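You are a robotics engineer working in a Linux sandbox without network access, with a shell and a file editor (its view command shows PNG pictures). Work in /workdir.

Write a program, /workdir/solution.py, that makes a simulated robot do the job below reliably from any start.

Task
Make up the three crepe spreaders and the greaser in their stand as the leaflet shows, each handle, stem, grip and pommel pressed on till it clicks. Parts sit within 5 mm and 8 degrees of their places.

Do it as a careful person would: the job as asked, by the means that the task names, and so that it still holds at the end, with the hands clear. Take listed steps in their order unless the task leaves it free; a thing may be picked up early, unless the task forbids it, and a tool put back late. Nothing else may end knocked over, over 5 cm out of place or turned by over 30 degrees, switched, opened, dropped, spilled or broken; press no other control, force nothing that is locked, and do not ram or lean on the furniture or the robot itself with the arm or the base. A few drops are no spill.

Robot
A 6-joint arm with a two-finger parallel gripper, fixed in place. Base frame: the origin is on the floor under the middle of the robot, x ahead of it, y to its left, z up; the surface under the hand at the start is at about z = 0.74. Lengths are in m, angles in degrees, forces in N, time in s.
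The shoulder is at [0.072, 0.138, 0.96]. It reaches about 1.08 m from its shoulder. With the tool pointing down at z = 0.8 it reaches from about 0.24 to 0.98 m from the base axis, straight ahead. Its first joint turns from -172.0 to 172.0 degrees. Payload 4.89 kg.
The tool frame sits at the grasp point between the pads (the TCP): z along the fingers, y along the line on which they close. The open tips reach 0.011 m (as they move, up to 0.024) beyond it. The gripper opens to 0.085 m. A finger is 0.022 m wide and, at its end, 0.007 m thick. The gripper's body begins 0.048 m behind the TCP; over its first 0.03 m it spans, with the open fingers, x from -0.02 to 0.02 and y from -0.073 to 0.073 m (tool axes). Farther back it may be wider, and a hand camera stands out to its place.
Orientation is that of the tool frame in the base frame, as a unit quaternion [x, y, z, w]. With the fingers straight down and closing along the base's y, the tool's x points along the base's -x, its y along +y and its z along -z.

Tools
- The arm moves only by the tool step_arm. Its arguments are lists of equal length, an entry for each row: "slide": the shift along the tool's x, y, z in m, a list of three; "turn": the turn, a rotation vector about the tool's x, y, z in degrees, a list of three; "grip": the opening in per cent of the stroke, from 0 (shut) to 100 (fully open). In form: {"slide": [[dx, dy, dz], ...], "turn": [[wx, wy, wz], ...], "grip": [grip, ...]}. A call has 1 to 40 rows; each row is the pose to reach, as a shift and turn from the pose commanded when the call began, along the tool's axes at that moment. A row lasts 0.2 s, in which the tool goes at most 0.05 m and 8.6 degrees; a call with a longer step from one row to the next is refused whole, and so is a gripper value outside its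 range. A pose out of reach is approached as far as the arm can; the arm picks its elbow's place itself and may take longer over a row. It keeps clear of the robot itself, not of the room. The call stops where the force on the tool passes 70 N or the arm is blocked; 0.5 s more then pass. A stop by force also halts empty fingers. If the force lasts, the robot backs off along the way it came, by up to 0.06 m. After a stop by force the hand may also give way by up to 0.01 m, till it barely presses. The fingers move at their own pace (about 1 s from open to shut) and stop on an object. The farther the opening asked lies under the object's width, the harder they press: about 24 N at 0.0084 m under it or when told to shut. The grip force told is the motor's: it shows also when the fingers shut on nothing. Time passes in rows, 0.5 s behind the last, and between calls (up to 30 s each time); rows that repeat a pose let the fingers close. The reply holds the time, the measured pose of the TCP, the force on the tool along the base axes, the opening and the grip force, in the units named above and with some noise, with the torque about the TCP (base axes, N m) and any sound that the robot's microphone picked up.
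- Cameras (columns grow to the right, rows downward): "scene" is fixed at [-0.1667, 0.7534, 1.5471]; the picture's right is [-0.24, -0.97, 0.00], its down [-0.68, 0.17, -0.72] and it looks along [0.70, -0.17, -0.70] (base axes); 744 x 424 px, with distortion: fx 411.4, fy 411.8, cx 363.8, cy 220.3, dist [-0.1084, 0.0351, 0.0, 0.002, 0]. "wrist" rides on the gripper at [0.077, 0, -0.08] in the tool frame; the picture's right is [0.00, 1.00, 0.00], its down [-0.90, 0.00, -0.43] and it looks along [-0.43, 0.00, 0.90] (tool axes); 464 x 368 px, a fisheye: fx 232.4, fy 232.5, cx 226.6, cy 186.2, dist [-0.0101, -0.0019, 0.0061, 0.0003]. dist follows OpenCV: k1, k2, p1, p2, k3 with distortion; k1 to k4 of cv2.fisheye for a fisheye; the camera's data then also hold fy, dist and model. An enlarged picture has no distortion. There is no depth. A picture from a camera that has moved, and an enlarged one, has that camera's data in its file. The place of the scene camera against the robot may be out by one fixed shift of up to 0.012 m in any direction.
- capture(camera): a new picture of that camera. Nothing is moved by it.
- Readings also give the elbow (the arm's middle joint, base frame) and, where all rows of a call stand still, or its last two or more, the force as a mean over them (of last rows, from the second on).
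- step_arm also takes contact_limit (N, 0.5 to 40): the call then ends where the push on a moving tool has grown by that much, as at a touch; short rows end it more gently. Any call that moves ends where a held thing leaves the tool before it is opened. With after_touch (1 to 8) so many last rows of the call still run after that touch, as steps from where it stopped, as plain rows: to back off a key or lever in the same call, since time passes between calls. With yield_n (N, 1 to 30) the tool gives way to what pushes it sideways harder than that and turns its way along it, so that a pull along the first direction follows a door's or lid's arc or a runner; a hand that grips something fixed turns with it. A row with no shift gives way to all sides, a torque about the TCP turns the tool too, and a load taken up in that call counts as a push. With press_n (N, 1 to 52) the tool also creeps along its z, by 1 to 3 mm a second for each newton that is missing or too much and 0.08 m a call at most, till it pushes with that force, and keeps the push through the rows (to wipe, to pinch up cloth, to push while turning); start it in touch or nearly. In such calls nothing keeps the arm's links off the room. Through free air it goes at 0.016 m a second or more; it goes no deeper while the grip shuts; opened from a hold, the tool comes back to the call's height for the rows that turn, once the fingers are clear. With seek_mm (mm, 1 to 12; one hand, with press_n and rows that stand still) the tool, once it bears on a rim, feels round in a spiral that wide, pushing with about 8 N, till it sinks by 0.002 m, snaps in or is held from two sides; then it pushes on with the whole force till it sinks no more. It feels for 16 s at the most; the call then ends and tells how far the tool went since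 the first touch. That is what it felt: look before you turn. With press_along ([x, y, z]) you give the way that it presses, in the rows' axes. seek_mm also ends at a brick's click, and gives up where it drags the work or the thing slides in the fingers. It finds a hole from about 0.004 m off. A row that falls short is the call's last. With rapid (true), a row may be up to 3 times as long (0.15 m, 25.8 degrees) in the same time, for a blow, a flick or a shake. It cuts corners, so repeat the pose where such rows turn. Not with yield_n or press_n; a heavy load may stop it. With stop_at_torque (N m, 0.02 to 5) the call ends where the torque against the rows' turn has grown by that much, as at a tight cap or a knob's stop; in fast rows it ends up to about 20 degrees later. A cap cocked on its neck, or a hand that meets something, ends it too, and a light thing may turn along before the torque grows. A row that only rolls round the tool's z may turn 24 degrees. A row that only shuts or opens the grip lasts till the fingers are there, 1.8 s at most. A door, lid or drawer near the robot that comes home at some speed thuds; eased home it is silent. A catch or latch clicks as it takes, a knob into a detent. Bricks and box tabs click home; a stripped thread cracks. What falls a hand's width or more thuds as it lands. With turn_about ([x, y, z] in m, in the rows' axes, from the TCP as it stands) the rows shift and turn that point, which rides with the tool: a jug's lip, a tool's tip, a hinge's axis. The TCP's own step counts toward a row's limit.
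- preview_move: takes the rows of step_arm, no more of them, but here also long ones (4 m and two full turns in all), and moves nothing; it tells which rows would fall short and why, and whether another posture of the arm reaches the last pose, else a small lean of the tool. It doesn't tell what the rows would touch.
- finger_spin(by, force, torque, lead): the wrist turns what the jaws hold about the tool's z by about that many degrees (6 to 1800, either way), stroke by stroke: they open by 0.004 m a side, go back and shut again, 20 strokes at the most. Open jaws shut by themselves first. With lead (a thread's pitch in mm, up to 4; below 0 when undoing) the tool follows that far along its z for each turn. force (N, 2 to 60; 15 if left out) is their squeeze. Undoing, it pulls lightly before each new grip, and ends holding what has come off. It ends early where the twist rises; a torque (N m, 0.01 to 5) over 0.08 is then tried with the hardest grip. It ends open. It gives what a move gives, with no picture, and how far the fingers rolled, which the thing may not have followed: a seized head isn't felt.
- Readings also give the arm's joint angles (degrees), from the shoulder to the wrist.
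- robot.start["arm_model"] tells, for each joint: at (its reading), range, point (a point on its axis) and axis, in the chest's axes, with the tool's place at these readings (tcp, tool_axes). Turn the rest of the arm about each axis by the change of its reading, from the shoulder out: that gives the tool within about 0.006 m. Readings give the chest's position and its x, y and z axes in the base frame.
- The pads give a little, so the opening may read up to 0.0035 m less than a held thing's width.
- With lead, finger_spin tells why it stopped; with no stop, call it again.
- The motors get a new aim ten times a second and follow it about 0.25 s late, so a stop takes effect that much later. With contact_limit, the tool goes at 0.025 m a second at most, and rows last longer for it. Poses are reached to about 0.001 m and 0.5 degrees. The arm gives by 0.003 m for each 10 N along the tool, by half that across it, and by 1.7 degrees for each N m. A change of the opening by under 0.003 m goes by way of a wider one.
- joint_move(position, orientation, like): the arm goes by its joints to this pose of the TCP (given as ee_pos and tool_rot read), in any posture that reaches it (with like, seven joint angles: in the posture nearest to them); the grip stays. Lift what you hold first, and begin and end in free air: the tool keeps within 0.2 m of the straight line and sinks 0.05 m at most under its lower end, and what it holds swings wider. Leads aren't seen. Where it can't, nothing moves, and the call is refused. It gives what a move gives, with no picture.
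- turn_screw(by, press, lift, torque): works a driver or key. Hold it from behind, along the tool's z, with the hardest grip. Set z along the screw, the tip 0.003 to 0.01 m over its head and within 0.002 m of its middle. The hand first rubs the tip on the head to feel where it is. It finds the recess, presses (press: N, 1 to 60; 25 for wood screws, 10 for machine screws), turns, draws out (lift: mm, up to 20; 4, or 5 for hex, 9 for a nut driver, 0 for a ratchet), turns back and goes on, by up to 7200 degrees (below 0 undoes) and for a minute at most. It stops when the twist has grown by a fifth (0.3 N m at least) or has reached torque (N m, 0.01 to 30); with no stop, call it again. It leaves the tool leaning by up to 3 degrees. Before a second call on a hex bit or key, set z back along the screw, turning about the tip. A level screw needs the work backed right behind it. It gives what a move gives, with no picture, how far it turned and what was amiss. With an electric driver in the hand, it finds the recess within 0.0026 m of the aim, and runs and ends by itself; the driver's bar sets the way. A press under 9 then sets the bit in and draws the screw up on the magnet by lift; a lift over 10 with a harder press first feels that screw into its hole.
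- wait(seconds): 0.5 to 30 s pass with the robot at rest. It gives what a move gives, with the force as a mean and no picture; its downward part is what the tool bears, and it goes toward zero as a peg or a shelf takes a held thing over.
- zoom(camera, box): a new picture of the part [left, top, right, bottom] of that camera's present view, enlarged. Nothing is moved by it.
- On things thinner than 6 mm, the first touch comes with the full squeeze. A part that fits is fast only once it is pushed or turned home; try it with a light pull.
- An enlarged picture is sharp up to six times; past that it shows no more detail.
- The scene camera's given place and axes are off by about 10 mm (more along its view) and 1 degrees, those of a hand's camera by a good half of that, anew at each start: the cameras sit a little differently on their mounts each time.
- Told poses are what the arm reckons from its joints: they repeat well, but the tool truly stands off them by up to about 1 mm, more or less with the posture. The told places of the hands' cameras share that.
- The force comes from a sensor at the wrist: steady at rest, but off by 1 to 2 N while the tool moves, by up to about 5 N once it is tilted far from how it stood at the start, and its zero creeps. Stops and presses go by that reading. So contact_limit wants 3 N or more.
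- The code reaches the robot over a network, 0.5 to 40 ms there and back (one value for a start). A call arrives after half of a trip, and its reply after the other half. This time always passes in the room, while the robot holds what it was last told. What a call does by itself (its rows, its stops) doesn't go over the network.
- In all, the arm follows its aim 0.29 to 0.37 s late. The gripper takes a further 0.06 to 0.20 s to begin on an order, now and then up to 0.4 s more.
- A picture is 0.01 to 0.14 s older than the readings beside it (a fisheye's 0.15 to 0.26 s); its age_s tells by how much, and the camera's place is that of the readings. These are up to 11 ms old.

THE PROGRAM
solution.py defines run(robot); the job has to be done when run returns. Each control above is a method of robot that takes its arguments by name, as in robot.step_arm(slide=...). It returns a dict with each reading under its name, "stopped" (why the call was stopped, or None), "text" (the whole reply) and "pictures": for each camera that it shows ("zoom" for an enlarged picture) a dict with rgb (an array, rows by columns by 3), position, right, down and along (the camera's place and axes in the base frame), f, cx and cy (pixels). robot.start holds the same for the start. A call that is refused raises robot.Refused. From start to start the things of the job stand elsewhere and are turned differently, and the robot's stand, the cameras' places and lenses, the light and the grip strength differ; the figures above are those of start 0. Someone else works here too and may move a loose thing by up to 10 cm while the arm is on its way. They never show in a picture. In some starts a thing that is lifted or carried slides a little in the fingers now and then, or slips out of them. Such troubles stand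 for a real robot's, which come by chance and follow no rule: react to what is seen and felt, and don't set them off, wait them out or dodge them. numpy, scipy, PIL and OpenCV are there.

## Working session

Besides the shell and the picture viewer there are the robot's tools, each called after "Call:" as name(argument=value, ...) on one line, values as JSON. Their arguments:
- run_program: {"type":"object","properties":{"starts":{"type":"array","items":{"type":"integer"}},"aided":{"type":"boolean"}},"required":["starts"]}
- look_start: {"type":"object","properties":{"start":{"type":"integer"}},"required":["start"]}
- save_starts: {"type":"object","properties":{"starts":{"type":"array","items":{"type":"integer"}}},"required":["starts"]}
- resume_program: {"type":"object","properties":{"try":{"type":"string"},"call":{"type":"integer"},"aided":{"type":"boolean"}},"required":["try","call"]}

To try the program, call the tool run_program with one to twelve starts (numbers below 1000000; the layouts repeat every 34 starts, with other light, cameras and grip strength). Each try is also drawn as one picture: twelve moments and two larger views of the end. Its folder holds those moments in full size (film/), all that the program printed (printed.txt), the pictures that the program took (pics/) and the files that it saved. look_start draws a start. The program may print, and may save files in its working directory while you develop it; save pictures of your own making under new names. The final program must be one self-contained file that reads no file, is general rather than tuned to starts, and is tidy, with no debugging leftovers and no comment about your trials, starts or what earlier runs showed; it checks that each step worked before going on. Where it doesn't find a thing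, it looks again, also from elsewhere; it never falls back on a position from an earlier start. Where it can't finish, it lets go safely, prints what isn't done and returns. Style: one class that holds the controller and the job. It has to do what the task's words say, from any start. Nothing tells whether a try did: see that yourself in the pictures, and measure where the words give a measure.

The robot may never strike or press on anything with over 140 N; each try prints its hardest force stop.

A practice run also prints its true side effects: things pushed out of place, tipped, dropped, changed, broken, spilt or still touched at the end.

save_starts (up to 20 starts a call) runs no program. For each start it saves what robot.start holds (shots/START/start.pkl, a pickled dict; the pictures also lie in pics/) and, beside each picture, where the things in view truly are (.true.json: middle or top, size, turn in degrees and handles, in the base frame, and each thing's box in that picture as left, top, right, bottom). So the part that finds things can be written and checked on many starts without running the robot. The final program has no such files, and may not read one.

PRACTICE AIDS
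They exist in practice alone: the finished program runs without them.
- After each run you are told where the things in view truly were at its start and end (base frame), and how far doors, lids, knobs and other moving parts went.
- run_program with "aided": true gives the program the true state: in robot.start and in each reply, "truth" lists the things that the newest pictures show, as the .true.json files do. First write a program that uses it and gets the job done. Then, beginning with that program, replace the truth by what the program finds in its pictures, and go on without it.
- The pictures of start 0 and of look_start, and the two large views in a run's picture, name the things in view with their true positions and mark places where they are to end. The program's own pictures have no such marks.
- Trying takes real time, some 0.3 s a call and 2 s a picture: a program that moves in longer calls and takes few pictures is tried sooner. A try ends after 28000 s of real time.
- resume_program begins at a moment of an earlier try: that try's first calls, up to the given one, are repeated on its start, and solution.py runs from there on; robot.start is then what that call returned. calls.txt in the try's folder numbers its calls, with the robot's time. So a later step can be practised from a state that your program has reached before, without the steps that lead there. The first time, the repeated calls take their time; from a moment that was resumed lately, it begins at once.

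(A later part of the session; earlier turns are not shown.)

```bash
cd /workdir && cat dev.py && cat src/head.py src/job0.py
```

```text
# ================================================================ DEV ONLY
import time as _time, pickle as _pickle, os as _os, traceback as _tb
np.set_printoptions(precision=2, suppress=True, linewidth=200)
_D = NS(n=0, views=[], job=None, truth={}, t0=_time.time(), fits=0)
def _pose(T): return f'{np.round(T[:3,3]*1e3,1)} y{yaw_of(T):.1f} l{lean_of(T):.1f}'
_D.file = open('log.txt', 'w', buffering=1); _D.was = {}; _D.rel = None
def _log(*a): print(f'[{getattr(_D,"time",0):.0f}s c{getattr(_D,"calls",0)}]', *a, file=_D.file)
_print = print
def print(*a, **k):
    _print(*a, **k)
    if not k: _log('SAY', *a)
def _watch(self, reply):
    for t in reply.get('truth') or []:
        n = t['name'].replace('spreader ', ''); c = np.array(t['centre'])
        if self.held is not None and self.held.name == n:
            rel = carry(np.linalg.inv(self.T), c)
            if _D.rel is not None and _D.rel[0] == n and np.linalg.norm(rel - _D.rel[1]) > 0.0035: _log('TRUTH SLID', n, (rel - _D.rel[1]) * 1e3); _D.rel = None
            if _D.rel is None or _D.rel[0] != n: _D.rel = (n, rel)
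            _D.was.pop(n, None)
        else:
            if _D.rel is not None and _D.rel[0] == n: _D.rel = None; _log('TRUTH LET GO', n, c * 1e3, np.array(t.get('size', 0)) * 1e3)
            if n in _D.was and np.linalg.norm(c - _D.was[n]) > 0.004: _log('TRUTH MOVED', n, _D.was[n] * 1e3, c * 1e3)
            _D.was[n] = c
_note = Job.note
def _note2(self, reply):
    _D.time = reply.get('time', 0)
    for t in reply.get('truth') or []: _D.truth[t['name'].replace('spreader ', '')] = t
    r = _note(self, reply); _watch(self, reply)
    if reply.get('stopped') or reply.get('heard'):
        _log('   ', _pose(self.T), 'F', reply['wrist_force'], 'w', reply['grip_width'], (reply.get('stopped') or '')[:70], reply.get('heard') or '')
    return r
Job.note = _note2
_view_of = Job.view_of
def _view_of2(self, picture):
    v = _view_of(self, picture); _D.n += 1; v.n = _D.n; v.marks = []
    _flush(); _D.views.append(v)
    _os.makedirs('v', exist_ok=True)
    _pickle.dump(dict(picture={k: x for k, x in picture.items()}, T=self.T, width=self.width, mount=self.mount, table=self.table, table_z=self.table_z,
                      held=self.held and self.held.name, span=self.span, truth=dict(_D.truth), hold=self.hold, things={t.name: (t.T, t.on and t.on.name, t.home) for t in self.things}), open(f'v/{v.n:03d}.pkl', 'wb'))
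    return v
Job.view_of = _view_of2
def _flush(keep=3):
    while len(_D.views) > keep:
        v = _D.views.pop(0)
        im = np.ascontiguousarray(v.rgb.astype(np.uint8)[..., ::-1])
        cs, _ = cv2.findContours(v.hand.copy(), cv2.RETR_LIST, cv2.CHAIN_APPROX_NONE); cv2.drawContours(im, cs, -1, (255, 0, 255), 1)
        for k, (pts, text, share) in enumerate(v.marks[-6:]):
            for u in pts[::2]:
                if abs(u).max() < 2000: cv2.circle(im, (int(round(u[0])), int(round(u[1]))), 0, (0, 255, 0) if share > 0.55 else (0, 0, 255), 2)
            cv2.putText(im, text, (3, 30 + 14 * k), 0, 0.45, (255, 255, 0), 1)
        cv2.putText(im, str(v.n), (3, 14), 0, 0.5, (0, 255, 255), 2)
        cv2.imwrite(f'v/{v.n:03d}.jpg', im)
_fit = fit
def fit(sights, thing, T, slack, reach, floor=-np.inf, about=None):
    r = _fit(sights, thing, T, slack, reach, floor, about)
    v, covers = sights[0]
    if hasattr(v, 'marks') and not getattr(_D, 'quiet', 0):
        e = edges(v, thing, r.T, 0.0007, v.hand | paint(v, covers, 3), floor)
        v.marks.append((project(v, e.points), f'{thing.name} {r.share:.2f}/{r.count}', r.share))
        c = carry(r.T, thing.middle); t = _D.truth.get({'rack': 'drilled block'}.get(thing.name, thing.name))
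        _log(f'  v{v.n} fit {thing.name} {r.share:.2f}/{r.count} {_pose(r.T)} d{(c-carry(T,thing.middle))*1e3} a{apart(T,r.T)[1]:.1f}', f'err{(c-t["centre"])*1e3}' if t else '')
    return r
def _wrap(name, show=None):
    f = getattr(Job, name, None)
    if f is None: return
    def g(self, *a, **k):
        t = _time.process_time(); r = f(self, *a, **k)
        _log(name, *[x.name for x in a if hasattr(x, 'name')], show(self, r, a) if show else (r if isinstance(r, (bool, np.bool_, str)) else ''), f'cpu{_time.process_time()-t:.1f}')
        return r
    setattr(Job, name, g)
_wrap('calibrate', lambda s, r, a: f'{s.mount[:3,3]*1e3} {Rot.from_matrix(s.mount[:3,:3]).as_rotvec(degrees=True)} stand {_pose(s.stand.T)}')
_wrap('survey', lambda s, r, a: '\n' + '\n'.join(f'      {t.name} {t.T is not None and _pose(t.T)}' for t in s.things) if len(a[0]) > 5 else '')
_wrap('choose_move', lambda s, r, a: 'NO GRASP False' if r[0] is None else f'cost {r[0].cost:.1f} w{r[0].width} pick {_pose(r[0].pick)} dare {r[0].daring} ' + (f'REST {r[1][0] and r[1][0].name} {r[1][1][2,:3]}' if r[1] else ''))
_wrap('press', lambda s, r, a: f'{r} off {(s.T[:3,3]-a[1][:3,3])*1e3}')
_wrap('gauge_hold', lambda s, r, a: f'{r} hold {s.hold[:3,3]*1e3} axis {s.hold[:3,2]*57.3}')
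for _n in ('measure_base', 'put_aside', 'install', 'find_stand', 'find_leaflet', 'read_rack', 'forget', 'pick', 'place', 'insert', 'set_down', 'confirm', 'push', 'review', 'sticks', 'shove'): _wrap(_n)
_study = Job.study
def _study2(self, parts, points):
    if not parts: return
    _D.quiet = 1; t0 = _time.process_time(); n = _D.n; _study(self, parts, points); _D.quiet = 0
    _pickle.dump(dict(parts=[p.name for p in parts], points=points, views=list(range(n + 1, _D.n + 1)), found={p.name: p.T for p in parts}), open(f'v/study{n+1:03d}.pk', 'wb'))
    for p in parts:
        t = _D.truth.get(p.name)
        _log('STUDY', f'v{n+1}', p.name, 'none' if p.T is None else f'{carry(p.T, p.middle)*1e3} up {p.T[2,:3]} on {p.on and p.on.name} err {t and (carry(p.T, p.middle) - t["centre"])*1e3}', f'cpu{_time.process_time()-t0:.1f}')
        for v in _D.views if p.T is not None else []:
            if v.n > n: v.marks.append((project(v, outline(v, p, p.T)[0]), p.name, 1))
Job.study = _study2

_explore = Job.explore
def _trace(f):
    def g(*a):
        try: return f(*a)
        except Exception as e:
            if 'patience' in str(e): raise SystemExit
            if type(e) is not RuntimeError: print(_tb.format_exc(limit=-3))
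            raise
    return g
for _n in ('explore', 'install', 'review'): setattr(Job, _n, _trace(getattr(Job, _n)))
_install = Job.install
def _install2(self, part):
    _D.mark = _D.time; _D.job = self
    _D.drop = int(_D.rng.integers(*DROP_ROWS)) if _D.rng.uniform() < DROPS.get(part.kind, 0) else None
    if part.kind in SKIP: return
    _install(self, part); _D.mark = 1e9
Job.install = _install2
_route = Job.route
def _route2(self, goal, opening=None):
    r = _route(self, goal, opening)
    if r is None: _log('NO ROUTE', _pose(self.T), '->', _pose(goal))
    return r
Job.route = _route2
_drive = Job.drive
def _drive2(self, rows, opening):
    g = self.room(rows, self.balls(opening), self.solids(), False); t = _D.time
    if BUMP and getattr(_D, 'mark', 1e9) < 1e8 and len(rows) > 8 and not getattr(_D, 'bumped', 0) and _D.rng.uniform() < BUMP:
        _D.bumped = 1; _log('DEV BUMP', self.held and self.held.name); self.follow(rows[:-4]); self.recoil()
    _drive(self, rows, opening)
    if g.min() < TIGHT: _log('TIGHT', ''.join('.' if x > TIGHT else 'x' for x in g), f'{g.min()*1e3:.0f} mm, {_D.time - t:.1f} s, off {apart(self.T, rows[-1])[0]*1e3:.1f}')
Job.drive = _drive2
_examine = Job.examine
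def _examine2(self, view, thing, *a, **k):
    r = _examine(self, view, thing, *a, **k); print(f'          v{view.n} {thing.name} share {r.share:.2f}/{r.count} fill {r.fill:.2f} shown {r.shown:.2f} hole {r.hole:.2f} good {r.good} up {r.T[2,:3]}', file=_D.file); return r
Job.examine = _examine2
_upended = Job.turns_out_upended
def _upended2(self, part):
    if FLIP and part.kind == 'puck' and not getattr(_D, 'lied', 0):
        _D.lied = 1; part.T = upended(part, part.T); _log('DEV LIE puck upended'); return True
    r = _upended(self, part)
    if part.kind == 'puck': _log('UPENDED?', r, 'now up', part.T[2, :3])
    return r
Job.turns_out_upended = _upended2
class _Spy:
    def __init__(s, r): s.r = r; s.start = r.start; s.Refused = r.Refused
    def __getattr__(s, name):
        def call(**k):
            if getattr(_D, 'time', 0) - getattr(_D, 'mark', 1e9) > PATIENCE: raise Exception('DEV patience')
            if name == 'step_arm' and getattr(_D, 'drop', None) is not None and _D.job.held is not None and 'contact_limit' not in k:
                n = len(k['grip'])
                if _D.drop < n:
                    m = _D.drop + 2; wide = min(100, 100 * (_D.job.span + 0.012) / STROKE)
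                    s.r.step_arm(slide=k['slide'][:m], turn=k['turn'][:m], grip=([0] * _D.drop + [wide] * 2)[:min(m, n)])
                    reply = dict(s.r.step_arm(slide=[[0, 0, 0]], turn=[[0, 0, 0]], grip=[0])); reply['stopped'] = 'DEV DROP'
                    _D.drop = None; _D.calls += 2
                    return reply
                _D.drop -= n
            reply = getattr(s.r, name)(**k); _D.calls = getattr(_D, 'calls', 0) + 1
            for t in reply.get('truth') or []: _D.truth[t['name'].replace('spreader ', '')] = t
            return reply
        return call
_run = run
def run(robot):
    _D.rng = np.random.default_rng(int(robot.start['pictures']['scene']['rgb'].sum()) + SEED)
    try: _run(_Spy(robot))
    except SystemExit: print('DEV patience')
    except Exception as e: print(_tb.format_exc(limit=-3))
    _flush(0); print('real', round(_time.time() - _D.t0), 'cpu', round(_time.process_time()), 'views', _D.n)
"""Makes up three crepe spreaders and a greaser in their stand, in the order of the leaflet."""
from itertools import permutations, product
from types import SimpleNamespace as NS

import cv2
import numpy as np
from scipy.ndimage import gaussian_filter1d
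from scipy.optimize import least_squares
from scipy.spatial import ConvexHull
from scipy.spatial.transform import Rotation as Rot

MM = 0.001
X, Y, UP = np.eye(3)

# The stand, in its own frame: (x, bar length) of each slot, the well, and their heights.
SLOTS = ((-0.112, 0.12), (-0.045, 0.15), (0.022, 0.18))
WELL_X, SEAT_Y = 0.098, 0.006
STAND_TOP, SLOT_FLOOR, WELL_FLOOR = 0.032, 0.014, 0.021
LETTERING = np.array([[x, y, STAND_TOP] for x in (-0.14, 0.13) for y in (-0.106, -0.088)])

# The drilled block that holds the handles and the stem: x of its holes, and the height of the parts' feet.
RACK_HOLES, RACK_FLOOR = (-0.0902, -0.0316, 0.0261), 0.008
RACK_STEM, RACK_STEM_FLOOR = 0.088, 0.02

# The puck's top has a narrower bevel than its underside: its flat face is wider than this radius, the other smaller.
PUCK_FACE = 0.026

# Each colour as boxes: spans of the three tints, relative to the table top.
COLOURS = {
    'table': [((-0.07, 0.14), (-0.09, 0.09), (-1.2, 0.6))],
    'stand': [((-0.32, -0.05), (-0.02, 0.27), (-2.5, -0.1))],
    'wood': [((-0.36, 0.06), (0.16, 0.7), (-0.12, 2)), ((-0.3, 0.06), (0.21, 0.7), (-1.2, 2))],
    'red': [((0.25, 2), (-0.3, 0.3), (-2, 2))],
    'green': [((-2, -0.55), (0.1, 1.2), (-2, 2))],
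    'blue': [((-2, -0.45), (-2, -0.33), (-2, 2))],
    'black': [((-0.6, -0.17), (-0.35, 0.02), (-3, -0.05)), ((-0.6, -0.04), (-0.35, 0.04), (-3, -0.5))],
    'pale': [((-0.55, -0.22), (-0.2, 0.14), (-0.15, 2))],
    'steel': [((-0.6, -0.14), (-0.25, 0.14), (-0.7, 2))],
}
GREYS = ('black', 'pale', 'steel')

STROKE = 0.085           # the gripper's widest opening
LEAST_BEND = 12          # degrees that the elbow keeps from straight
EASY_REACH = 0.93        # how far from the first joint the hand can still point straight down
PAD_DEPTH = 0.014        # from the finger tips to the point of the pads that holds a part
PAD_HALF = 0.011         # half the width of a pad
FINGER_GAP = 0.016       # how much wider than a part the fingers open
LEAST_SPAN = 0.6         # the share of a part's width under which the fingers are empty
AWKWARD = 14             # the cost of a grasp from which on it is better to set a part down and grip it anew
TIGHT = 0.01             # the gap round the hand under which it goes by feel
HOVER = 0.05             # how far over a grasp or a seat the hand stops to look
# Offsets (ahead, aside, spin) by which one try after another feels for a seat, in units of the part's play.
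PROBES = ((0, 0, 0), (0, 0, 0), (1, 0, 0), (-1, 0, 0), (0, 1, 0), (0, -1, 0), (2, 0, 1), (-2, 0, -1), (0, 0, 0))
TILTS = np.arange(-172.5, 181, 7.5)


# ---------------------------------------------------------------- the controller and the job

class Job:
    def __init__(self, robot):
        self.robot = robot
        self.arm = self.measure_arm()
        self.stand, self.rack, self.leaflet = new_fixtures()
        self.parts = new_parts(self.stand)
        for part in self.parts:
            part.on = self.rack if rack_seats(part) else None
        self.things = [self.stand, self.rack, self.leaflet] + self.parts
        self.table_z = 0.74
        self.unexplored = [(frame([0, 0, self.table_z]), np.array([2, 2, 0.27]), 0.0)]
        self.held = self.hold = self.span = None
        self.stances = {}
        self.opening = STROKE
        self.clicks = self.bumps = 0
        self.note(robot.start)
        self.fisheye = robot.start['pictures']['wrist']
        tool = frame(self.T[:3, 3], np.dot(robot.start['arm_model']['tool_axes'], robot.start['chest axes']).T)
        self.lens = np.linalg.inv(tool) @ place_of(self.fisheye)
        self.mount = np.eye(4)
        self.table = None
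        self.overviews = []

    # ------------------------------------------------------------ moving

    def note(self, reply):
        self.T = frame(reply['ee_pos'], Rot.from_quat(reply['tool_rot']).as_matrix())
        self.width = reply['grip_width']
        self.bumped = 'passed its limit' in str(reply.get('stopped'))
        self.clicks += str(reply.get('heard')).count('snap')
        return reply

    def follow(self, poses, **options):
        """Takes the tool through close poses; tells whether it got to the last one without a stop."""
        while len(poses):
            steps = []
            for a, b in zip([self.T, *poses], poses):
                far, angle = apart(a, b)
                count = int(max(far / 0.046, angle / 7.8)) + 1
                steps += between(a, b, np.arange(1, count + 1) / count)
            rows = np.linalg.inv(self.T) @ steps[:40]
            turns = Rot.from_matrix(rows[:, :3, :3]).as_rotvec(degrees=True)
            count = int((np.maximum.accumulate(np.linalg.norm(turns, axis=1)) < 150).sum())
            reply = self.note(self.robot.step_arm(slide=rows[:count, :3, 3].tolist(), turn=turns[:count].tolist(),
                                                  grip=[100 * self.opening / STROKE] * count, **options))
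            self.check_hold()
            if reply['stopped']:
                return False
            poses = steps[count:]
        return True

    def check_hold(self):
        """Breaks off what is being done if the part has slipped out of the fingers."""
        part = self.held
        if part is not None and self.width < LEAST_SPAN * self.span:
            part.T, self.held = self.T @ self.hold, None
            self.forget(part, 2)
            raise InterruptedError(f'the {part.name} slipped out of the fingers')

    def slide(self, goal, step, rest=0, **options):
        far, angle = apart(self.T, goal)
        count = int(max(far / step, angle / 4)) + 1
        return self.follow(between(self.T, goal, [*np.arange(1, count + 1) / count] + [1] * rest), **options)

    def settle(self, goal, within=0.0003):
        """Goes straight to a near pose, and corrects what the motors leave over."""
        for _ in range(4):
            far, angle = apart(self.T, goal)
            if (far < within and angle < 600 * within) or not self.slide(goal, 0.01, rest=1):
                break

    def fingers(self, opening):
        self.opening = opening
        self.follow([self.T])

    def course(self, goal, height, detour=None):
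        """Rows from here up to a height, round the first joint or by a detour, and down to the goal."""
        ends = np.stack([self.T, goal])
        x, y, z = (ends[:, :3, 3] - self.arm.pivot * [1, 1, 0]).T
        azimuth = np.degrees(np.arctan2(y, x))
        first, last = np.c_[azimuth, np.hypot(x, y), z, np.einsum('nij,nj->ni', turn(UP, -azimuth), ends[:, :3, 2]),
                            self.roll_of(ends, self.posture(ends[:, :3, 3], ends[:, :3, 2]))]
        knots = [first, first.copy(), last.copy(), last]
        knots[1][2], knots[2][2] = max(height, z[0]), max(height, z[1])
        if detour is not None:
            knots.insert(2, first + (last - first) * detour.share)
            knots[2][:3] = self.azimuth(detour.point), detour.radius, knots[1][2]
        rows, pace = [], 0.04 if self.held is None else 0.025
        for a, b in zip(knots, knots[1:]):
            d = abs(b - a)
            far = np.linalg.norm([np.radians(d[0]) * max(a[1], b[1]), d[1], d[2]])
            angle = np.degrees(np.linalg.norm(d[3:6])) * 1.5 + abs(b[0] - a[0] - b[6] + a[6]) + d[0] / 3
            count = int(np.ceil(1.5 * max(far / pace, angle / 7) - 0.01))
            t = np.arange(1, count + 1)[:, None] / max(count, 1)
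            rows.append(a + (b - a) * t * t * (3 - 2 * t))
        rows = np.concatenate(rows + [[last, last]])
        R = turn(UP, rows[:, 0])
        p = self.arm.pivot * [1, 1, 0] + R[:, :, 0] * rows[:, 1:2] + UP * rows[:, 2:3]
        axis = np.einsum('nij,nj->ni', R, rows[:, 3:6] / np.linalg.norm(rows[:, 3:6], axis=1)[:, None])
        for _ in range(4):
            joints = self.posture(p, axis)
            p = p - joints.out * np.maximum(joints.excess - 0.0004, 0)[:, None]
        roll = np.radians(rows[:, 6:])
        across = np.cross(joints.fore_axis, axis) * np.sin(roll) - joints.fore_axis * np.cos(roll)
        return np.stack([frame(at, np.c_[x, np.cross(z, x), z]) for at, x, z in zip(p, across, axis)])

    def balls(self, opening=None):
        """Balls round the hand, with its fingers anywhere on their way to an opening, and round what it holds."""
        if self.held is None:
            first, last = min(self.width, STROKE), self.opening if opening is None else opening
            widths = np.linspace(first, last, int(abs(last - first) / 0.02 + 1.9))
            return np.concatenate([hand_balls(width, tip_reach(width)) for width in widths])
        load = balls_of(self.held)
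        return np.r_[hand_balls(self.span, tip_reach(self.span)), np.c_[carry(self.hold, load[:, :3]), load[:, 3]]]

    def sag(self, T):
        """The extra room that a part needs under it at a tool pose, because it could slide a long way down."""
        return 0.0 if self.held is None else carry(T @ self.hold, self.held.cloud)[:, 2].max() - T[2, 3] - 0.018

    def detours(self, goal):
        """Points over the open table by which a held part can go round things and stay low, the nearest first."""
        start, way = self.T[:3, 3], (goal[:3, 3] - self.T[:3, 3]) * [1, 1, 0]
        if self.held is None or np.linalg.norm(way) < 0.12:
            return []
        aside, detours = np.cross(UP, way) / np.linalg.norm(way), []
        for off, share in product((0, 0.06, -0.06, 0.12, -0.12, 0.18, -0.18), (0.5, 0.75, 0.25, 1.0, 0.0)):
            point = start + way * share + aside * off
            radius = np.linalg.norm((point - self.arm.pivot)[:2])
            if radius > 0.4 and self.open_table(point, 0.08) > 0.5:
                detours.append(NS(point=point, share=share, radius=radius))
        return detours

    def route(self, goal, opening=None):
        """The lowest course to the goal that keeps clear of everything, or None."""
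        balls, solids = self.balls(opening), self.solids()
        ends = self.room(np.stack([self.T, goal]), balls, solids, False)
        blind, sag = any(thing.T is None for thing in self.things), max(self.sag(self.T), self.sag(goal))
        best, lowest = (-np.inf, None), goal[2, 3] if blind else min(self.T[2, 3], goal[2, 3])
        for height, detour in product(lowest + np.arange(0, 0.45, 0.025), [None] + self.detours(goal)):
            rows = self.course(goal, height, detour)
            poses = np.concatenate([between(a, b, [0.5, 1]) for a, b in zip([self.T, *rows], rows)])
            wanted, least, across = 0.018, 0.003, True
            for end, gap in zip((self.T, goal), ends):
                off = poses - end
                wanted = np.minimum(wanted, gap - 0.002 + 0.1 * np.linalg.norm(off[:, :3, 3], axis=1))
                # A tight place is only entered or left straight from above.
                plumb = (abs(off[:, :2, 3]).max(1) < 0.002) & (abs(off[:, :3, :3]).max((1, 2)) < 0.02)
                least, across = np.where(plumb, np.minimum(least, gap - 0.002), least), across & ~plumb
            gaps = self.room(poses, balls, solids, False)
            if sag > 0:
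                gaps[across] = np.minimum(gaps[across], self.room(raised(poses[across], -sag), balls, solids, False))
            spare = (gaps - wanted).min()
            if spare > best[0] + 0.0005 and (gaps > least).all():
                best = (spare, rows)
            if best[0] >= 0:
                break
        return best[1]

    def drive(self, rows, opening):
        """Follows a route. The fingers only move once they are in the clear, and a tight place is entered by feel."""
        clear = np.flatnonzero(self.room(rows, self.balls(opening), self.solids(), False) > TIGHT)
        first, last = (0 if opening is None else clear[0], clear[-1] + 1) if len(clear) else (0, 0)
        under_way = self.follow(rows[:first])
        if under_way and opening is not None:
            self.opening = opening
        if under_way and self.follow(rows[first:last]):
            entry = self.T
            if not self.follow(rows[last:], contact_limit=8):
                self.slide(entry, 0.005, contact_limit=8)
        elif self.bumped:
            self.recoil()

    def recoil(self):
        """Lifts the hand off something that it has run into, and doubts the loose parts that were near it."""
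        for part in self.loose():
            if part is not self.rack and part.T is not None and apart(part.T, self.T)[0] < 0.2:
                self.forget(part, 2)
        self.slide(raised(self.T, 2 * HOVER), 0.01, contact_limit=8)
        self.bumps += 1
        raise (InterruptedError if self.bumps < 2 else RuntimeError)('the hand ran into something')

    def travel(self, goal, opening=None):
        """Goes to a pose in free air; tells whether it arrived. Out of a tight place, the fingers open afterwards."""
        for _ in range(3):
            rows = self.route(goal, opening)
            if rows is None:
                arrived = opening is not None and opening > self.opening and self.travel(goal)
                if arrived:
                    self.fingers(opening)
                return arrived
            self.drive(rows, opening)
            far, angle = apart(self.T, goal)
            if far < 0.006 and angle < 2:
                return True
        return False
```

```bash
cd /workdir && cat src/job1.py
```

```text
    # ------------------------------------------------------------ picking and placing

    def free_spots(self, part):
        """Some places on the table where there is room to set a part down, the nearest first."""
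        middle = self.azimuth(self.stand.T[:3, 3])
        span, others = np.ptp(part.cloud) / 2 + 0.04, self.solids({part.name: None})
        spots = [self.spot(middle + side, far) for side in range(-50, 51, 5) for far in np.arange(0.45, 0.86, 0.05)]
        spots = [spot for spot in spots if self.open_table(spot, span) == 1 and gap_to(others, spot[None], span) > 0.01]
        chosen = []
        for spot in sorted(spots, key=lambda spot: np.linalg.norm(spot - part.T[:3, 3])):
            if all(np.linalg.norm(spot - other) > 0.09 for other in chosen):
                chosen.append(spot)
        return chosen[:8]

    def rests_for(self, part):
        """Poses at which a part can be left for a while, each with what it then stands in."""
        yield from ((on, T) for on, T in self.seats_for(part) if on is self.rack)
        for R, spot in product(part.rests, self.free_spots(part)):
            for heading in (0,) if part.round and abs(R[2, 2]) > 0.99 else (180, 0, 90, -90, 135, -135, 45, -45):
                yield None, resting(part, turn(UP, self.azimuth(spot) + heading) @ R, spot)

    def choose_move(self, part):
        """How to take a part to its seat; or, where no one grasp serves, to a rest on the way there; or None."""
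        seat, self.stances = self.seat_of(part), {}
        # The lean of a ball in the fingers is hard to see, so it is gripped squarely if it can be.
        awkward = AWKWARD / 2 if part.kind == 'pommel' else AWKWARD
        for daring, limit, onward in ((0.0, awkward, True), (0.002, awkward, True), (0.002, np.inf, True),
                                      (0.002, np.inf, False), (0.006, np.inf, False)):
            plan = self.plan_move(part, part.T, seat, daring, limit)
            if plan:
                return plan, None
            for on, T in self.rests_for(part):
                plan = self.plan_move(part, part.T, T, daring)
                if plan and (self.plan_move(part, T, seat, daring, limit) if onward else apart(part.T, T)[0] > 0.05):
                    return plan, (on, T)
        return None, None

    def pick(self, part, plan):
        """Grips a part as planned and lifts it; tells whether it is held."""
        if not self.travel(raised(plan.pick, HOVER), plan.opening):
            return False
        believed = part.T
        self.notice(self.look(carry(part.T, part.middle), 0.13))
        if part.T is None:
            return False
        if not (self.measure(part, reach=0.002, lean=5) if part.on else self.measure(part)):
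            self.forget(part.on if part.on is self.rack else part)
            return False
        if self.turns_out_upended(part):
            return False
        pose = part.T @ np.linalg.inv(believed) @ plan.pick
        way = np.stack([raised(pose, rise) for rise in np.linspace(0, HOVER, 5)])
        gap = self.room(way, hand_balls(plan.opening, tip_reach(plan.width)), self.solids(), False).min()
        if apart(plan.pick, pose)[0] > 0.015 or gap < -plan.daring - 0.002:
            return False
        self.settle(raised(pose, HOVER), 0.0015)
        self.slide(pose, 0.005, contact_limit=5)
        if apart(self.T, pose)[0] < 0.004:
            self.settle(pose, 0.0007)
            self.fingers(0.0)
            if LEAST_SPAN * plan.width < self.width < plan.width + 0.003:
                self.held, self.hold, self.span, part.on = part, np.linalg.inv(self.T) @ part.T, plan.width, None
                self.slide(raised(self.T, HOVER), 0.01, rest=1)
                return True
            self.fingers(plan.opening)
        self.slide(raised(pose, HOVER), 0.01)
        self.forget(part.on if part.on is self.rack else part)
        return False

    def gauge_hold(self):
        """Sees how the part sits in the fingers now; tells whether that could be seen."""
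        part, T = self.held, self.T @ self.hold
        view = self.look(carry(T, part.cloud), 0.015)
        pads = self.T @ frame([0, 0, tip_reach(self.span) - PAD_DEPTH])
        model = squashed(part, self.hold, self.width)
        best = NS(share=0.0)
        for reach, swing, drop in ((0.002, 1, 0), (0.005, 4, 0), (0.005, 4, 0.008), (0.005, 4, -0.008),
                                   (0.012, 12, 0), (0.006, 6, 0.016), (0.006, 6, -0.016)):
            result = fit([(view, self.blends(part))], model, raised(T, -drop), [reach, 0.0005, reach, 0.5, swing, 0.5],
                         reach, about=pads)
            if result.count > 30 and 1 - result.share < 0.6 * (1 - best.share):
                best = result
            if best.share > 0.9:
                break
        if best.share < 0.65:
            return False
        self.hold, part.T = np.linalg.inv(self.T) @ best.T, best.T
        return True

    def put_pose(self, goal, daring):
        """The tool pose that brings the held part to a goal, or None."""
        solids = self.solids() + solids_of(self.held, goal)
        return self.stance(self.held, goal, np.linalg.inv(self.hold), self.span, solids, daring)[0]

    def aim(self, near, goal):
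        """The tool pose close to near that brings the held part exactly to the goal."""
        spin = yaw_of(np.linalg.inv(goal) @ near @ self.hold)
        spin = spin if self.held.round else 180 * round(spin / 180)
        return goal @ frame(R=turn(UP, spin)) @ np.linalg.inv(self.hold)

    def viewpoints(self, put):
        """Poses over the seat from which both the held part and the place where it goes in show well, best first."""
        part = self.held
        mouth = carry(self.seat_of(part), mouth_of(part))
        lens = self.lens @ self.mount
        view = NS(T=lens, f=200, centre=np.array([220, 220]), dist=None, rgb=np.zeros((440, 440)))
        clear = 1 - paint(view, hand_clouds(self.span) + clouds_of(part, self.hold), 2)
        ends = project(view, carry(self.hold, UP * [[0], [0.01], [0.03], [part.height + 0.005]]))
        ahead, aside = np.cross(put[:3, 1], UP), put[:3, 1]
        shifts = np.array([ahead * a + aside * b + UP * (part.depth + c) for a in (0, -0.02, 0.02, -0.04, 0.04)
                           for b in (0, -0.03, 0.03) for c in (0.02, 0.035, 0.05)])
        poses = np.stack([frame(shift) @ put for shift in shifts])
        cost = np.linalg.norm(shifts - shifts[0], axis=1) * 5
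        for k, pose in enumerate(poses):
            view.T = pose @ lens
            cost[k] -= sample(clear, project(view, mouth)).mean()
            if part.kind == 'handle':
                cost[k] += sample(paint(view, self.blends(part), 9), ends).mean()
            if part.kind == 'grip':
                cost[k] += sample(paint(view, self.blends(part.base), 3), project(view, mouth)).mean()
        balls, solids = self.balls(), self.solids()
        halfway = np.stack([frame(shift * [0.5, 0.5, 1]) @ put for shift in shifts])
        gap = np.min([self.room(way, balls, solids) for way in (poses, halfway)]
                     + [self.room(raised(poses, rise), balls, solids, False) for rise in (0.03, 0.06)], 0)
        order = np.argsort(cost + np.maximum(0.015 - gap, 0) * 50)
        return [*poses[order[gap[order] > 0.004][:3]], raised(put, HOVER)]

    def release(self, T, on, wide=False):
        """Lets go of the held part, which stands at T in the thing on, and lifts the hand."""
        part = self.held
        self.fingers(self.span + FINGER_GAP)
        if wide:
            gap = self.room(self.T[None], hand_balls(STROKE, tip_reach(STROKE)), self.solids(), False)[0]
            self.fingers(np.clip(STROKE + 2 * gap, self.opening, STROKE))
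        self.held, part.T, part.on = None, T, on
        self.slide(raised(self.T, HOVER), 0.01, rest=1)

    def insert(self, part):
        """Takes the held part to its seat and works it in; tells whether it is in."""
        unseen, tracked = 0, False
        play = (0.002, 0.0012, 0.7) if part.kind == 'bar' else (0.003, 0.002, 0)
        for ahead, aside, spin in np.multiply(PROBES, play):
            put = self.put_pose(self.seat_of(part), 0.003)
            if put is None or not any(self.travel(pose) for pose in self.viewpoints(put)):
                return False
            unseen += not self.gauge_hold()
            if unseen > 3 or (unseen and self.width > self.span + 0.002):
                return False
            if not self.measure_base(part) and not tracked:
                tracked = True
                self.track_stand()
                continue
            goal = self.aim(put, self.seat_of(part))
            if apart(put, goal)[0] > 0.012:
                continue
            shift = np.cross(put[:3, 1], UP) * ahead + put[:3, 1] * aside
            goal = nudged(goal, np.r_[shift, UP * np.radians(spin)], goal[:3, 3])
            self.slide(raised(goal, self.T[2, 3] - goal[2, 3]), 0.015)
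            self.settle(raised(goal, part.depth + 0.009))
            if self.press(part, goal):
                return True
            self.slide(raised(goal, part.depth + 0.02), 0.005)
        return False

    def measure_base(self, part):
        """Sees where the thing is that a part goes into or onto; failing that, where the stand is."""
        base = part.base
        mouth = carry(self.seat_of(part), mouth_of(part))
        if base.kind == 'handle':
            view = self.look(carry(base.T, UP * [[base.height], [base.height - 0.05]]), 0.02)
            seen = self.measure(base, view, 0.001, lean=1)
        else:
            seen = base is not self.stand and self.measure(base.base if base.kind == 'stem' else base, reach=0.002)
        mouth[:, 2] = self.table_z + STAND_TOP
        return seen or any(self.measure(self.stand, self.look(mouth, margin), 0.003) for margin in (0.06, 0.2))

    def press(self, part, goal):
        """Lowers the held part into its seat and pushes ever harder till it clicks; tells whether it has gone in."""
        clicks, shorts = self.clicks, []
        for force in (4, 9, 22) if part.clicks else (4, 4):
            stopped = not self.slide(raised(goal, -0.002 - force / 2500), 0.0015, contact_limit=force)
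            shorts.append(self.T[2, 3] - goal[2, 3])
            part.home = self.clicks > clicks and shorts[-1] < 0.004
            if self.clicks > clicks or (not part.clicks and shorts[-1] < 0.003):
                return True
            # A part that has entered sinks as the push grows; one that bears on a rim does not.
            if force == 9 and not (stopped and shorts[0] - shorts[1] > 0.0025):
                return self.sticks(part)
        return part.clicks or shorts[-1] < part.depth / 2

    def sticks(self, part):
        """Lifts the held part a little to see whether its base comes along; if so, sets both down again."""
        root, start = part.base, self.T
        while root.base is not self.stand:
            root = root.base
        self.settle(raised(start, 0.009), 0.001)
        view = self.look(carry(root.T, root.cloud), 0.02)
        still, lifted = (self.examine(view, root, raised(root.T, rise), 0.001, rise=0.001) for rise in (0, 0.007))
        if lifted.share < still.share + 0.15:
            return False
        self.slide(raised(start, -0.004), 0.0015, contact_limit=9)
        return True

    def push(self, part, force):
        """Presses on the top of a part in its seat with the shut fingers; tells whether it is down."""
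        seat, clicks = self.seat_of(part), self.clicks
        high = max(part.T[2, 3] - seat[2, 3], 0.006) + 0.012
        solids = self.solids({part.name: seat})
        for tilt in sorted(TILTS[abs(TILTS) < 65], key=abs):
            tips = frame(UP * part.height, tool_axes(0, tilt)) @ frame([-np.sign(tilt) * PAD_HALF, 0, -tip_reach(0)])
            pose, _ = self.stance(part, seat, raised(tips, 0.006), 0.0, solids)
            if pose is not None and self.travel(raised(pose, HOVER), 0.0):
                break
        else:
            return False
        pose = raised(pose, -0.006)
        self.settle(raised(pose, high), 0.0006)
        self.slide(raised(pose, -0.005), 0.0015, contact_limit=4)
        proud = self.T[2, 3] - pose[2, 3]
        self.slide(raised(pose, -0.004 - force / 2500), 0.0015, contact_limit=force)
        self.slide(raised(pose, HOVER), 0.01, rest=1)
        return self.clicks > clicks or abs(proud) < 0.002

    def sits(self, part):
        """Sees whether a part that does not click is down in its seat."""
        seat = self.seat_of(part)
        if not self.measure(part, reach=0.002, rise=0.003, lean=3):
            return False
        if np.linalg.norm(seat[:3, 3] - part.T[:3, 3]) > 0.004 or lean_of(part.T) > 3:
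            return False
        part.T = frame([*part.T[:2, 3], seat[2, 3]], turn(UP, yaw_of(part.T)))
        return True

    def confirm(self, part):
        """Checks that a part in its seat is home, and pushes it home if it is not."""
        if part.clicks:
            part.home = part.home or self.push(part, 36)
            part.T = self.seat_of(part)
        else:
            part.home = self.sits(part) or (self.push(part, 6) and self.sits(part))
        if not part.home:
            self.forget(part, 2)
        elif self.turns_out_upended(part):
            part.home = False
        return part.home

    def set_down(self, on, goal):
        """Sets the held part down on the table or in the rack; tells whether it did."""
        part, put = self.held, self.put_pose(goal, 0.007)
        if put is None or not self.travel(raised(put, HOVER)):
            return False
        seen = self.gauge_hold()
        if on is not None:
            goal = np.linalg.inv(on.T) @ goal
            self.measure(on, reach=0.002)
            goal = on.T @ goal
        put = self.aim(put, goal)
        self.settle(raised(put, 0.01 if on is None else 0.035), 0.0007)
        self.slide(raised(put, -0.004), 0.0015, contact_limit=4)
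        if self.T[2, 3] > put[2, 3] + 0.008:
            self.slide(raised(put, HOVER), 0.01)
            return False
        # A part that does not show between the pads may be caught farther up in the hand.
        self.release(put @ self.hold, on, wide=on is None and not seen)
        # It may tip or roll as it is let go.
        self.forget(part, 2)
        return True

    def put_aside(self):
        """Frees the hand of a part that it cannot seat as it holds it."""
        part = self.held
        as_held = [(None, resting(part, (self.T @ self.hold)[:3, :3], spot)) for spot in self.free_spots(part)]
        for on, T in [*self.rests_for(part), *as_held]:
            if self.set_down(on, T):
                return
        raise RuntimeError('there is no place to set a part down')

    def ways_out(self, part):
        """Shifts that a part is free to make along what it lies on: first those after which it can be gripped."""
        load, bottom = balls_of(part), carry(part.T, part.cloud)[:, 2].min()
        centres, radii = carry(part.T, load[:, :3]), load[:, 3]
        walls = [(T, half, radius) for T, half, radius in self.solids({part.name: None})
                 if T[2, 3] + abs(T[2, :3]) @ half > bottom + 0.005]
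        least = min(gap_to(walls, centres, radii), 0) - 0.003
        axis, ways = part.T[:3, 2 if part.round else 0], []
        headings = [yaw_of(self.stand.T) + angle for angle in range(0, 360, 90)]
        headings += [np.degrees(np.arctan2(axis[1], axis[0])) + angle for angle in range(0, 360, 30)]
        for far, (rank, heading) in product(np.arange(0.03, 0.27, 0.03), enumerate(headings)):
            shift = turn(UP, heading)[:, 0] * far
            path = centres + np.linspace(0, 1, 16)[:, None, None] * shift
            first, last = np.linalg.norm((path[[0, -1]].mean(1) - self.arm.pivot)[:, :2], axis=1)
            in_reach = last < max(first, EASY_REACH) and self.open_table(path[-1].mean(0), 0.2) > 0.4
            if in_reach and gap_to(walls, path, radii).min() > least:
                clear = min(np.median(gap_to(walls, path[-1, :, None], radii[:, None])), 0.025)
                ways.append((far - 12 * clear + 0.05 * (rank not in (4, 10)), shift))
        return [shift for _, shift in sorted(ways, key=lambda way: way[0])]

    def plan_shove(self, part, shift):
        """The poses between which the shut fingers can push a part by a shift, or None."""
        cloud, middle = carry(part.T, part.cloud), carry(part.T, part.middle)
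        balls, solids, others = hand_balls(0, tip_reach(0)), self.solids(), self.solids({part.name: None})
        way = shift / np.linalg.norm(shift)
        behind = middle + way * ((cloud - middle) @ way).min()
        behind[2] = max(middle[2] - 0.008, cloud[:, 2].min() + 0.004)
        heading = np.degrees(np.arctan2(way[1], way[0]))
        strokes = []
        leans = [*turn(Y, [0, -15, 15, -30, 30, -45, -60]), *turn(X, [20, -20, 35, -35])]
        for run_up, lean, side, off in product((0.02, 0.035), leans, (90, -90, 0, 180, 45, -45), (0, 0.008, -0.008)):
            start = frame(behind - way * run_up + np.cross(UP, way) * off, tool_axes(heading + side) @ lean)
            start = raised(start @ frame([0, 0, -tip_reach(0)]), abs(start[2, :2]) @ [0.013, 0.008])
            strokes.append([start, frame(shift + way * 0.012) @ start])
        strokes = np.array(strokes)
        for share, rise in [*product([0], np.linspace(0, HOVER, 5)), *product(np.linspace(1, 0.1, 10), [0])]:
            if len(strokes):
                poses = raised(strokes[:, 0] + share * (strokes[:, 1] - strokes[:, 0]), rise)
                strokes = strokes[self.room(poses, balls, others if share else solids) > 0]
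        return strokes[0] if len(strokes) else None

    def shove(self, part):
        """Pushes a part that is hemmed in into the open with the shut fingers; tells whether there was a way to."""
        ways = self.ways_out(part)
        for choosy, shift in product((True, False), ways):
            stroke = self.plan_shove(part, shift)
            if stroke is None or (choosy and not self.plan_move(part, frame(shift) @ part.T, None, 0.0)):
                continue
            if self.travel(raised(stroke[0], HOVER), 0.0):
                if self.slide(stroke[0], 0.005, contact_limit=4):
                    self.slide(stroke[1], 0.003, contact_limit=6)
                    self.slide(stroke[0], 0.005, contact_limit=6)
                self.slide(raised(self.T, HOVER), 0.01)
                self.forget(part, 2)
                return True
        return False

    def fetch(self, part):
        """Picks a part up and takes it to its seat, or to a rest from which it can be seated."""
        plan, rest = self.choose_move(part)
        if part.on is None and (plan is None or plan.daring > 0.002 or part.misses > 1) and self.shove(part):
            part.misses = 0
        elif plan is None:
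            self.forget(part)
        elif not self.pick(part, plan):
            part.misses += 1
        else:
            part.misses = 0
            self.gauge_hold()
            if rest is not None:
                self.set_down(*rest)
            elif self.insert(part):
                self.release(self.seat_of(part), part.base)

    def install(self, part):
        """Brings a part home, whatever happens to it on the way."""
        for _ in range(14):
            try:
                if self.held is not None:
                    self.put_aside()
                for lost in [part] + [other for other in self.parts if other.doubts > 1]:
                    self.search(lost)
                if part.on is part.base and self.confirm(part):
                    return
                self.search(part)
                self.fetch(part)
            except InterruptedError as mishap:
                print(f'Looking again: {mishap}.')
        raise RuntimeError(f'the {part.name} would not go into its place')

    # ------------------------------------------------------------ the job

    def explore(self):
        self.find_stand()
        self.find_leaflet()
        self.unexplored[0][1][2] = 0.2
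        self.calibrate()
        self.survey(self.things)
        self.unexplored = []

    def review(self):
        """Looks over the work from several sides, and forgets the parts that are plainly not in their places."""
        centre = carry(self.stand.T, UP * 0.08)
        fills = {part.name: [] for part in self.parts}
        for turned in (70, -70, 0):
            if self.face(centre, 0.45, self.azimuth(centre) + turned + np.array([0, 20, -20]), (48, 36)):
                view = self.look([carry(part.T, part.middle) for part in self.parts], 0.04)
                self.measure(self.stand, view)
                for part in self.parts:
                    look = self.examine(view, part, part.T, 0.005)
                    if look.share > 0.6 and look.count > 20:
                        fills[part.name].append(1.0)
                    elif look.shown > 0.4:
                        fills[part.name].append(look.fill)
        for part in self.parts[::-1]:
            if max(fills[part.name], default=1) < 0.15 and not any(other.on is part for other in self.parts):
                self.forget(part)

    def withdraw(self):
        """Lowers and lets go of anything that is still held, and takes the hand well away from the work."""
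        if self.held is not None:
            self.held = None
            self.slide(raised(self.T, self.table_z - self.T[2, 3]), 0.005, contact_limit=4)
            self.fingers(self.span + FINGER_GAP)
            self.slide(raised(self.T, HOVER), 0.01)
        point = self.spot(self.azimuth(self.T[:3, 3]), 0.55)
        self.face(point, 0.55, [self.azimuth(point)], (15, 25))

    def assemble(self):
        self.explore()
        for _ in range(3):
            for part in self.parts:
                if not part.home:
                    self.install(part)
            self.review()
            if all(part.home for part in self.parts):
                return

    def run(self):
        for stage in (self.assemble, self.withdraw):
            try:
                stage()
            except Exception as trouble:
                print(f'Stopped: {trouble}.')
        undone = [part.name for part in self.parts if not part.home]
        if undone:
            print(f'Not in place: {", ".join(undone)}.')
        elif self.clicks < sum(part.clicks for part in self.parts):
            print('All parts are pressed down in their places, but not every one was heard to click.')
        else:
            print('The spreaders and the greaser are made up.')


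def run(robot):
    Job(robot).run()
```

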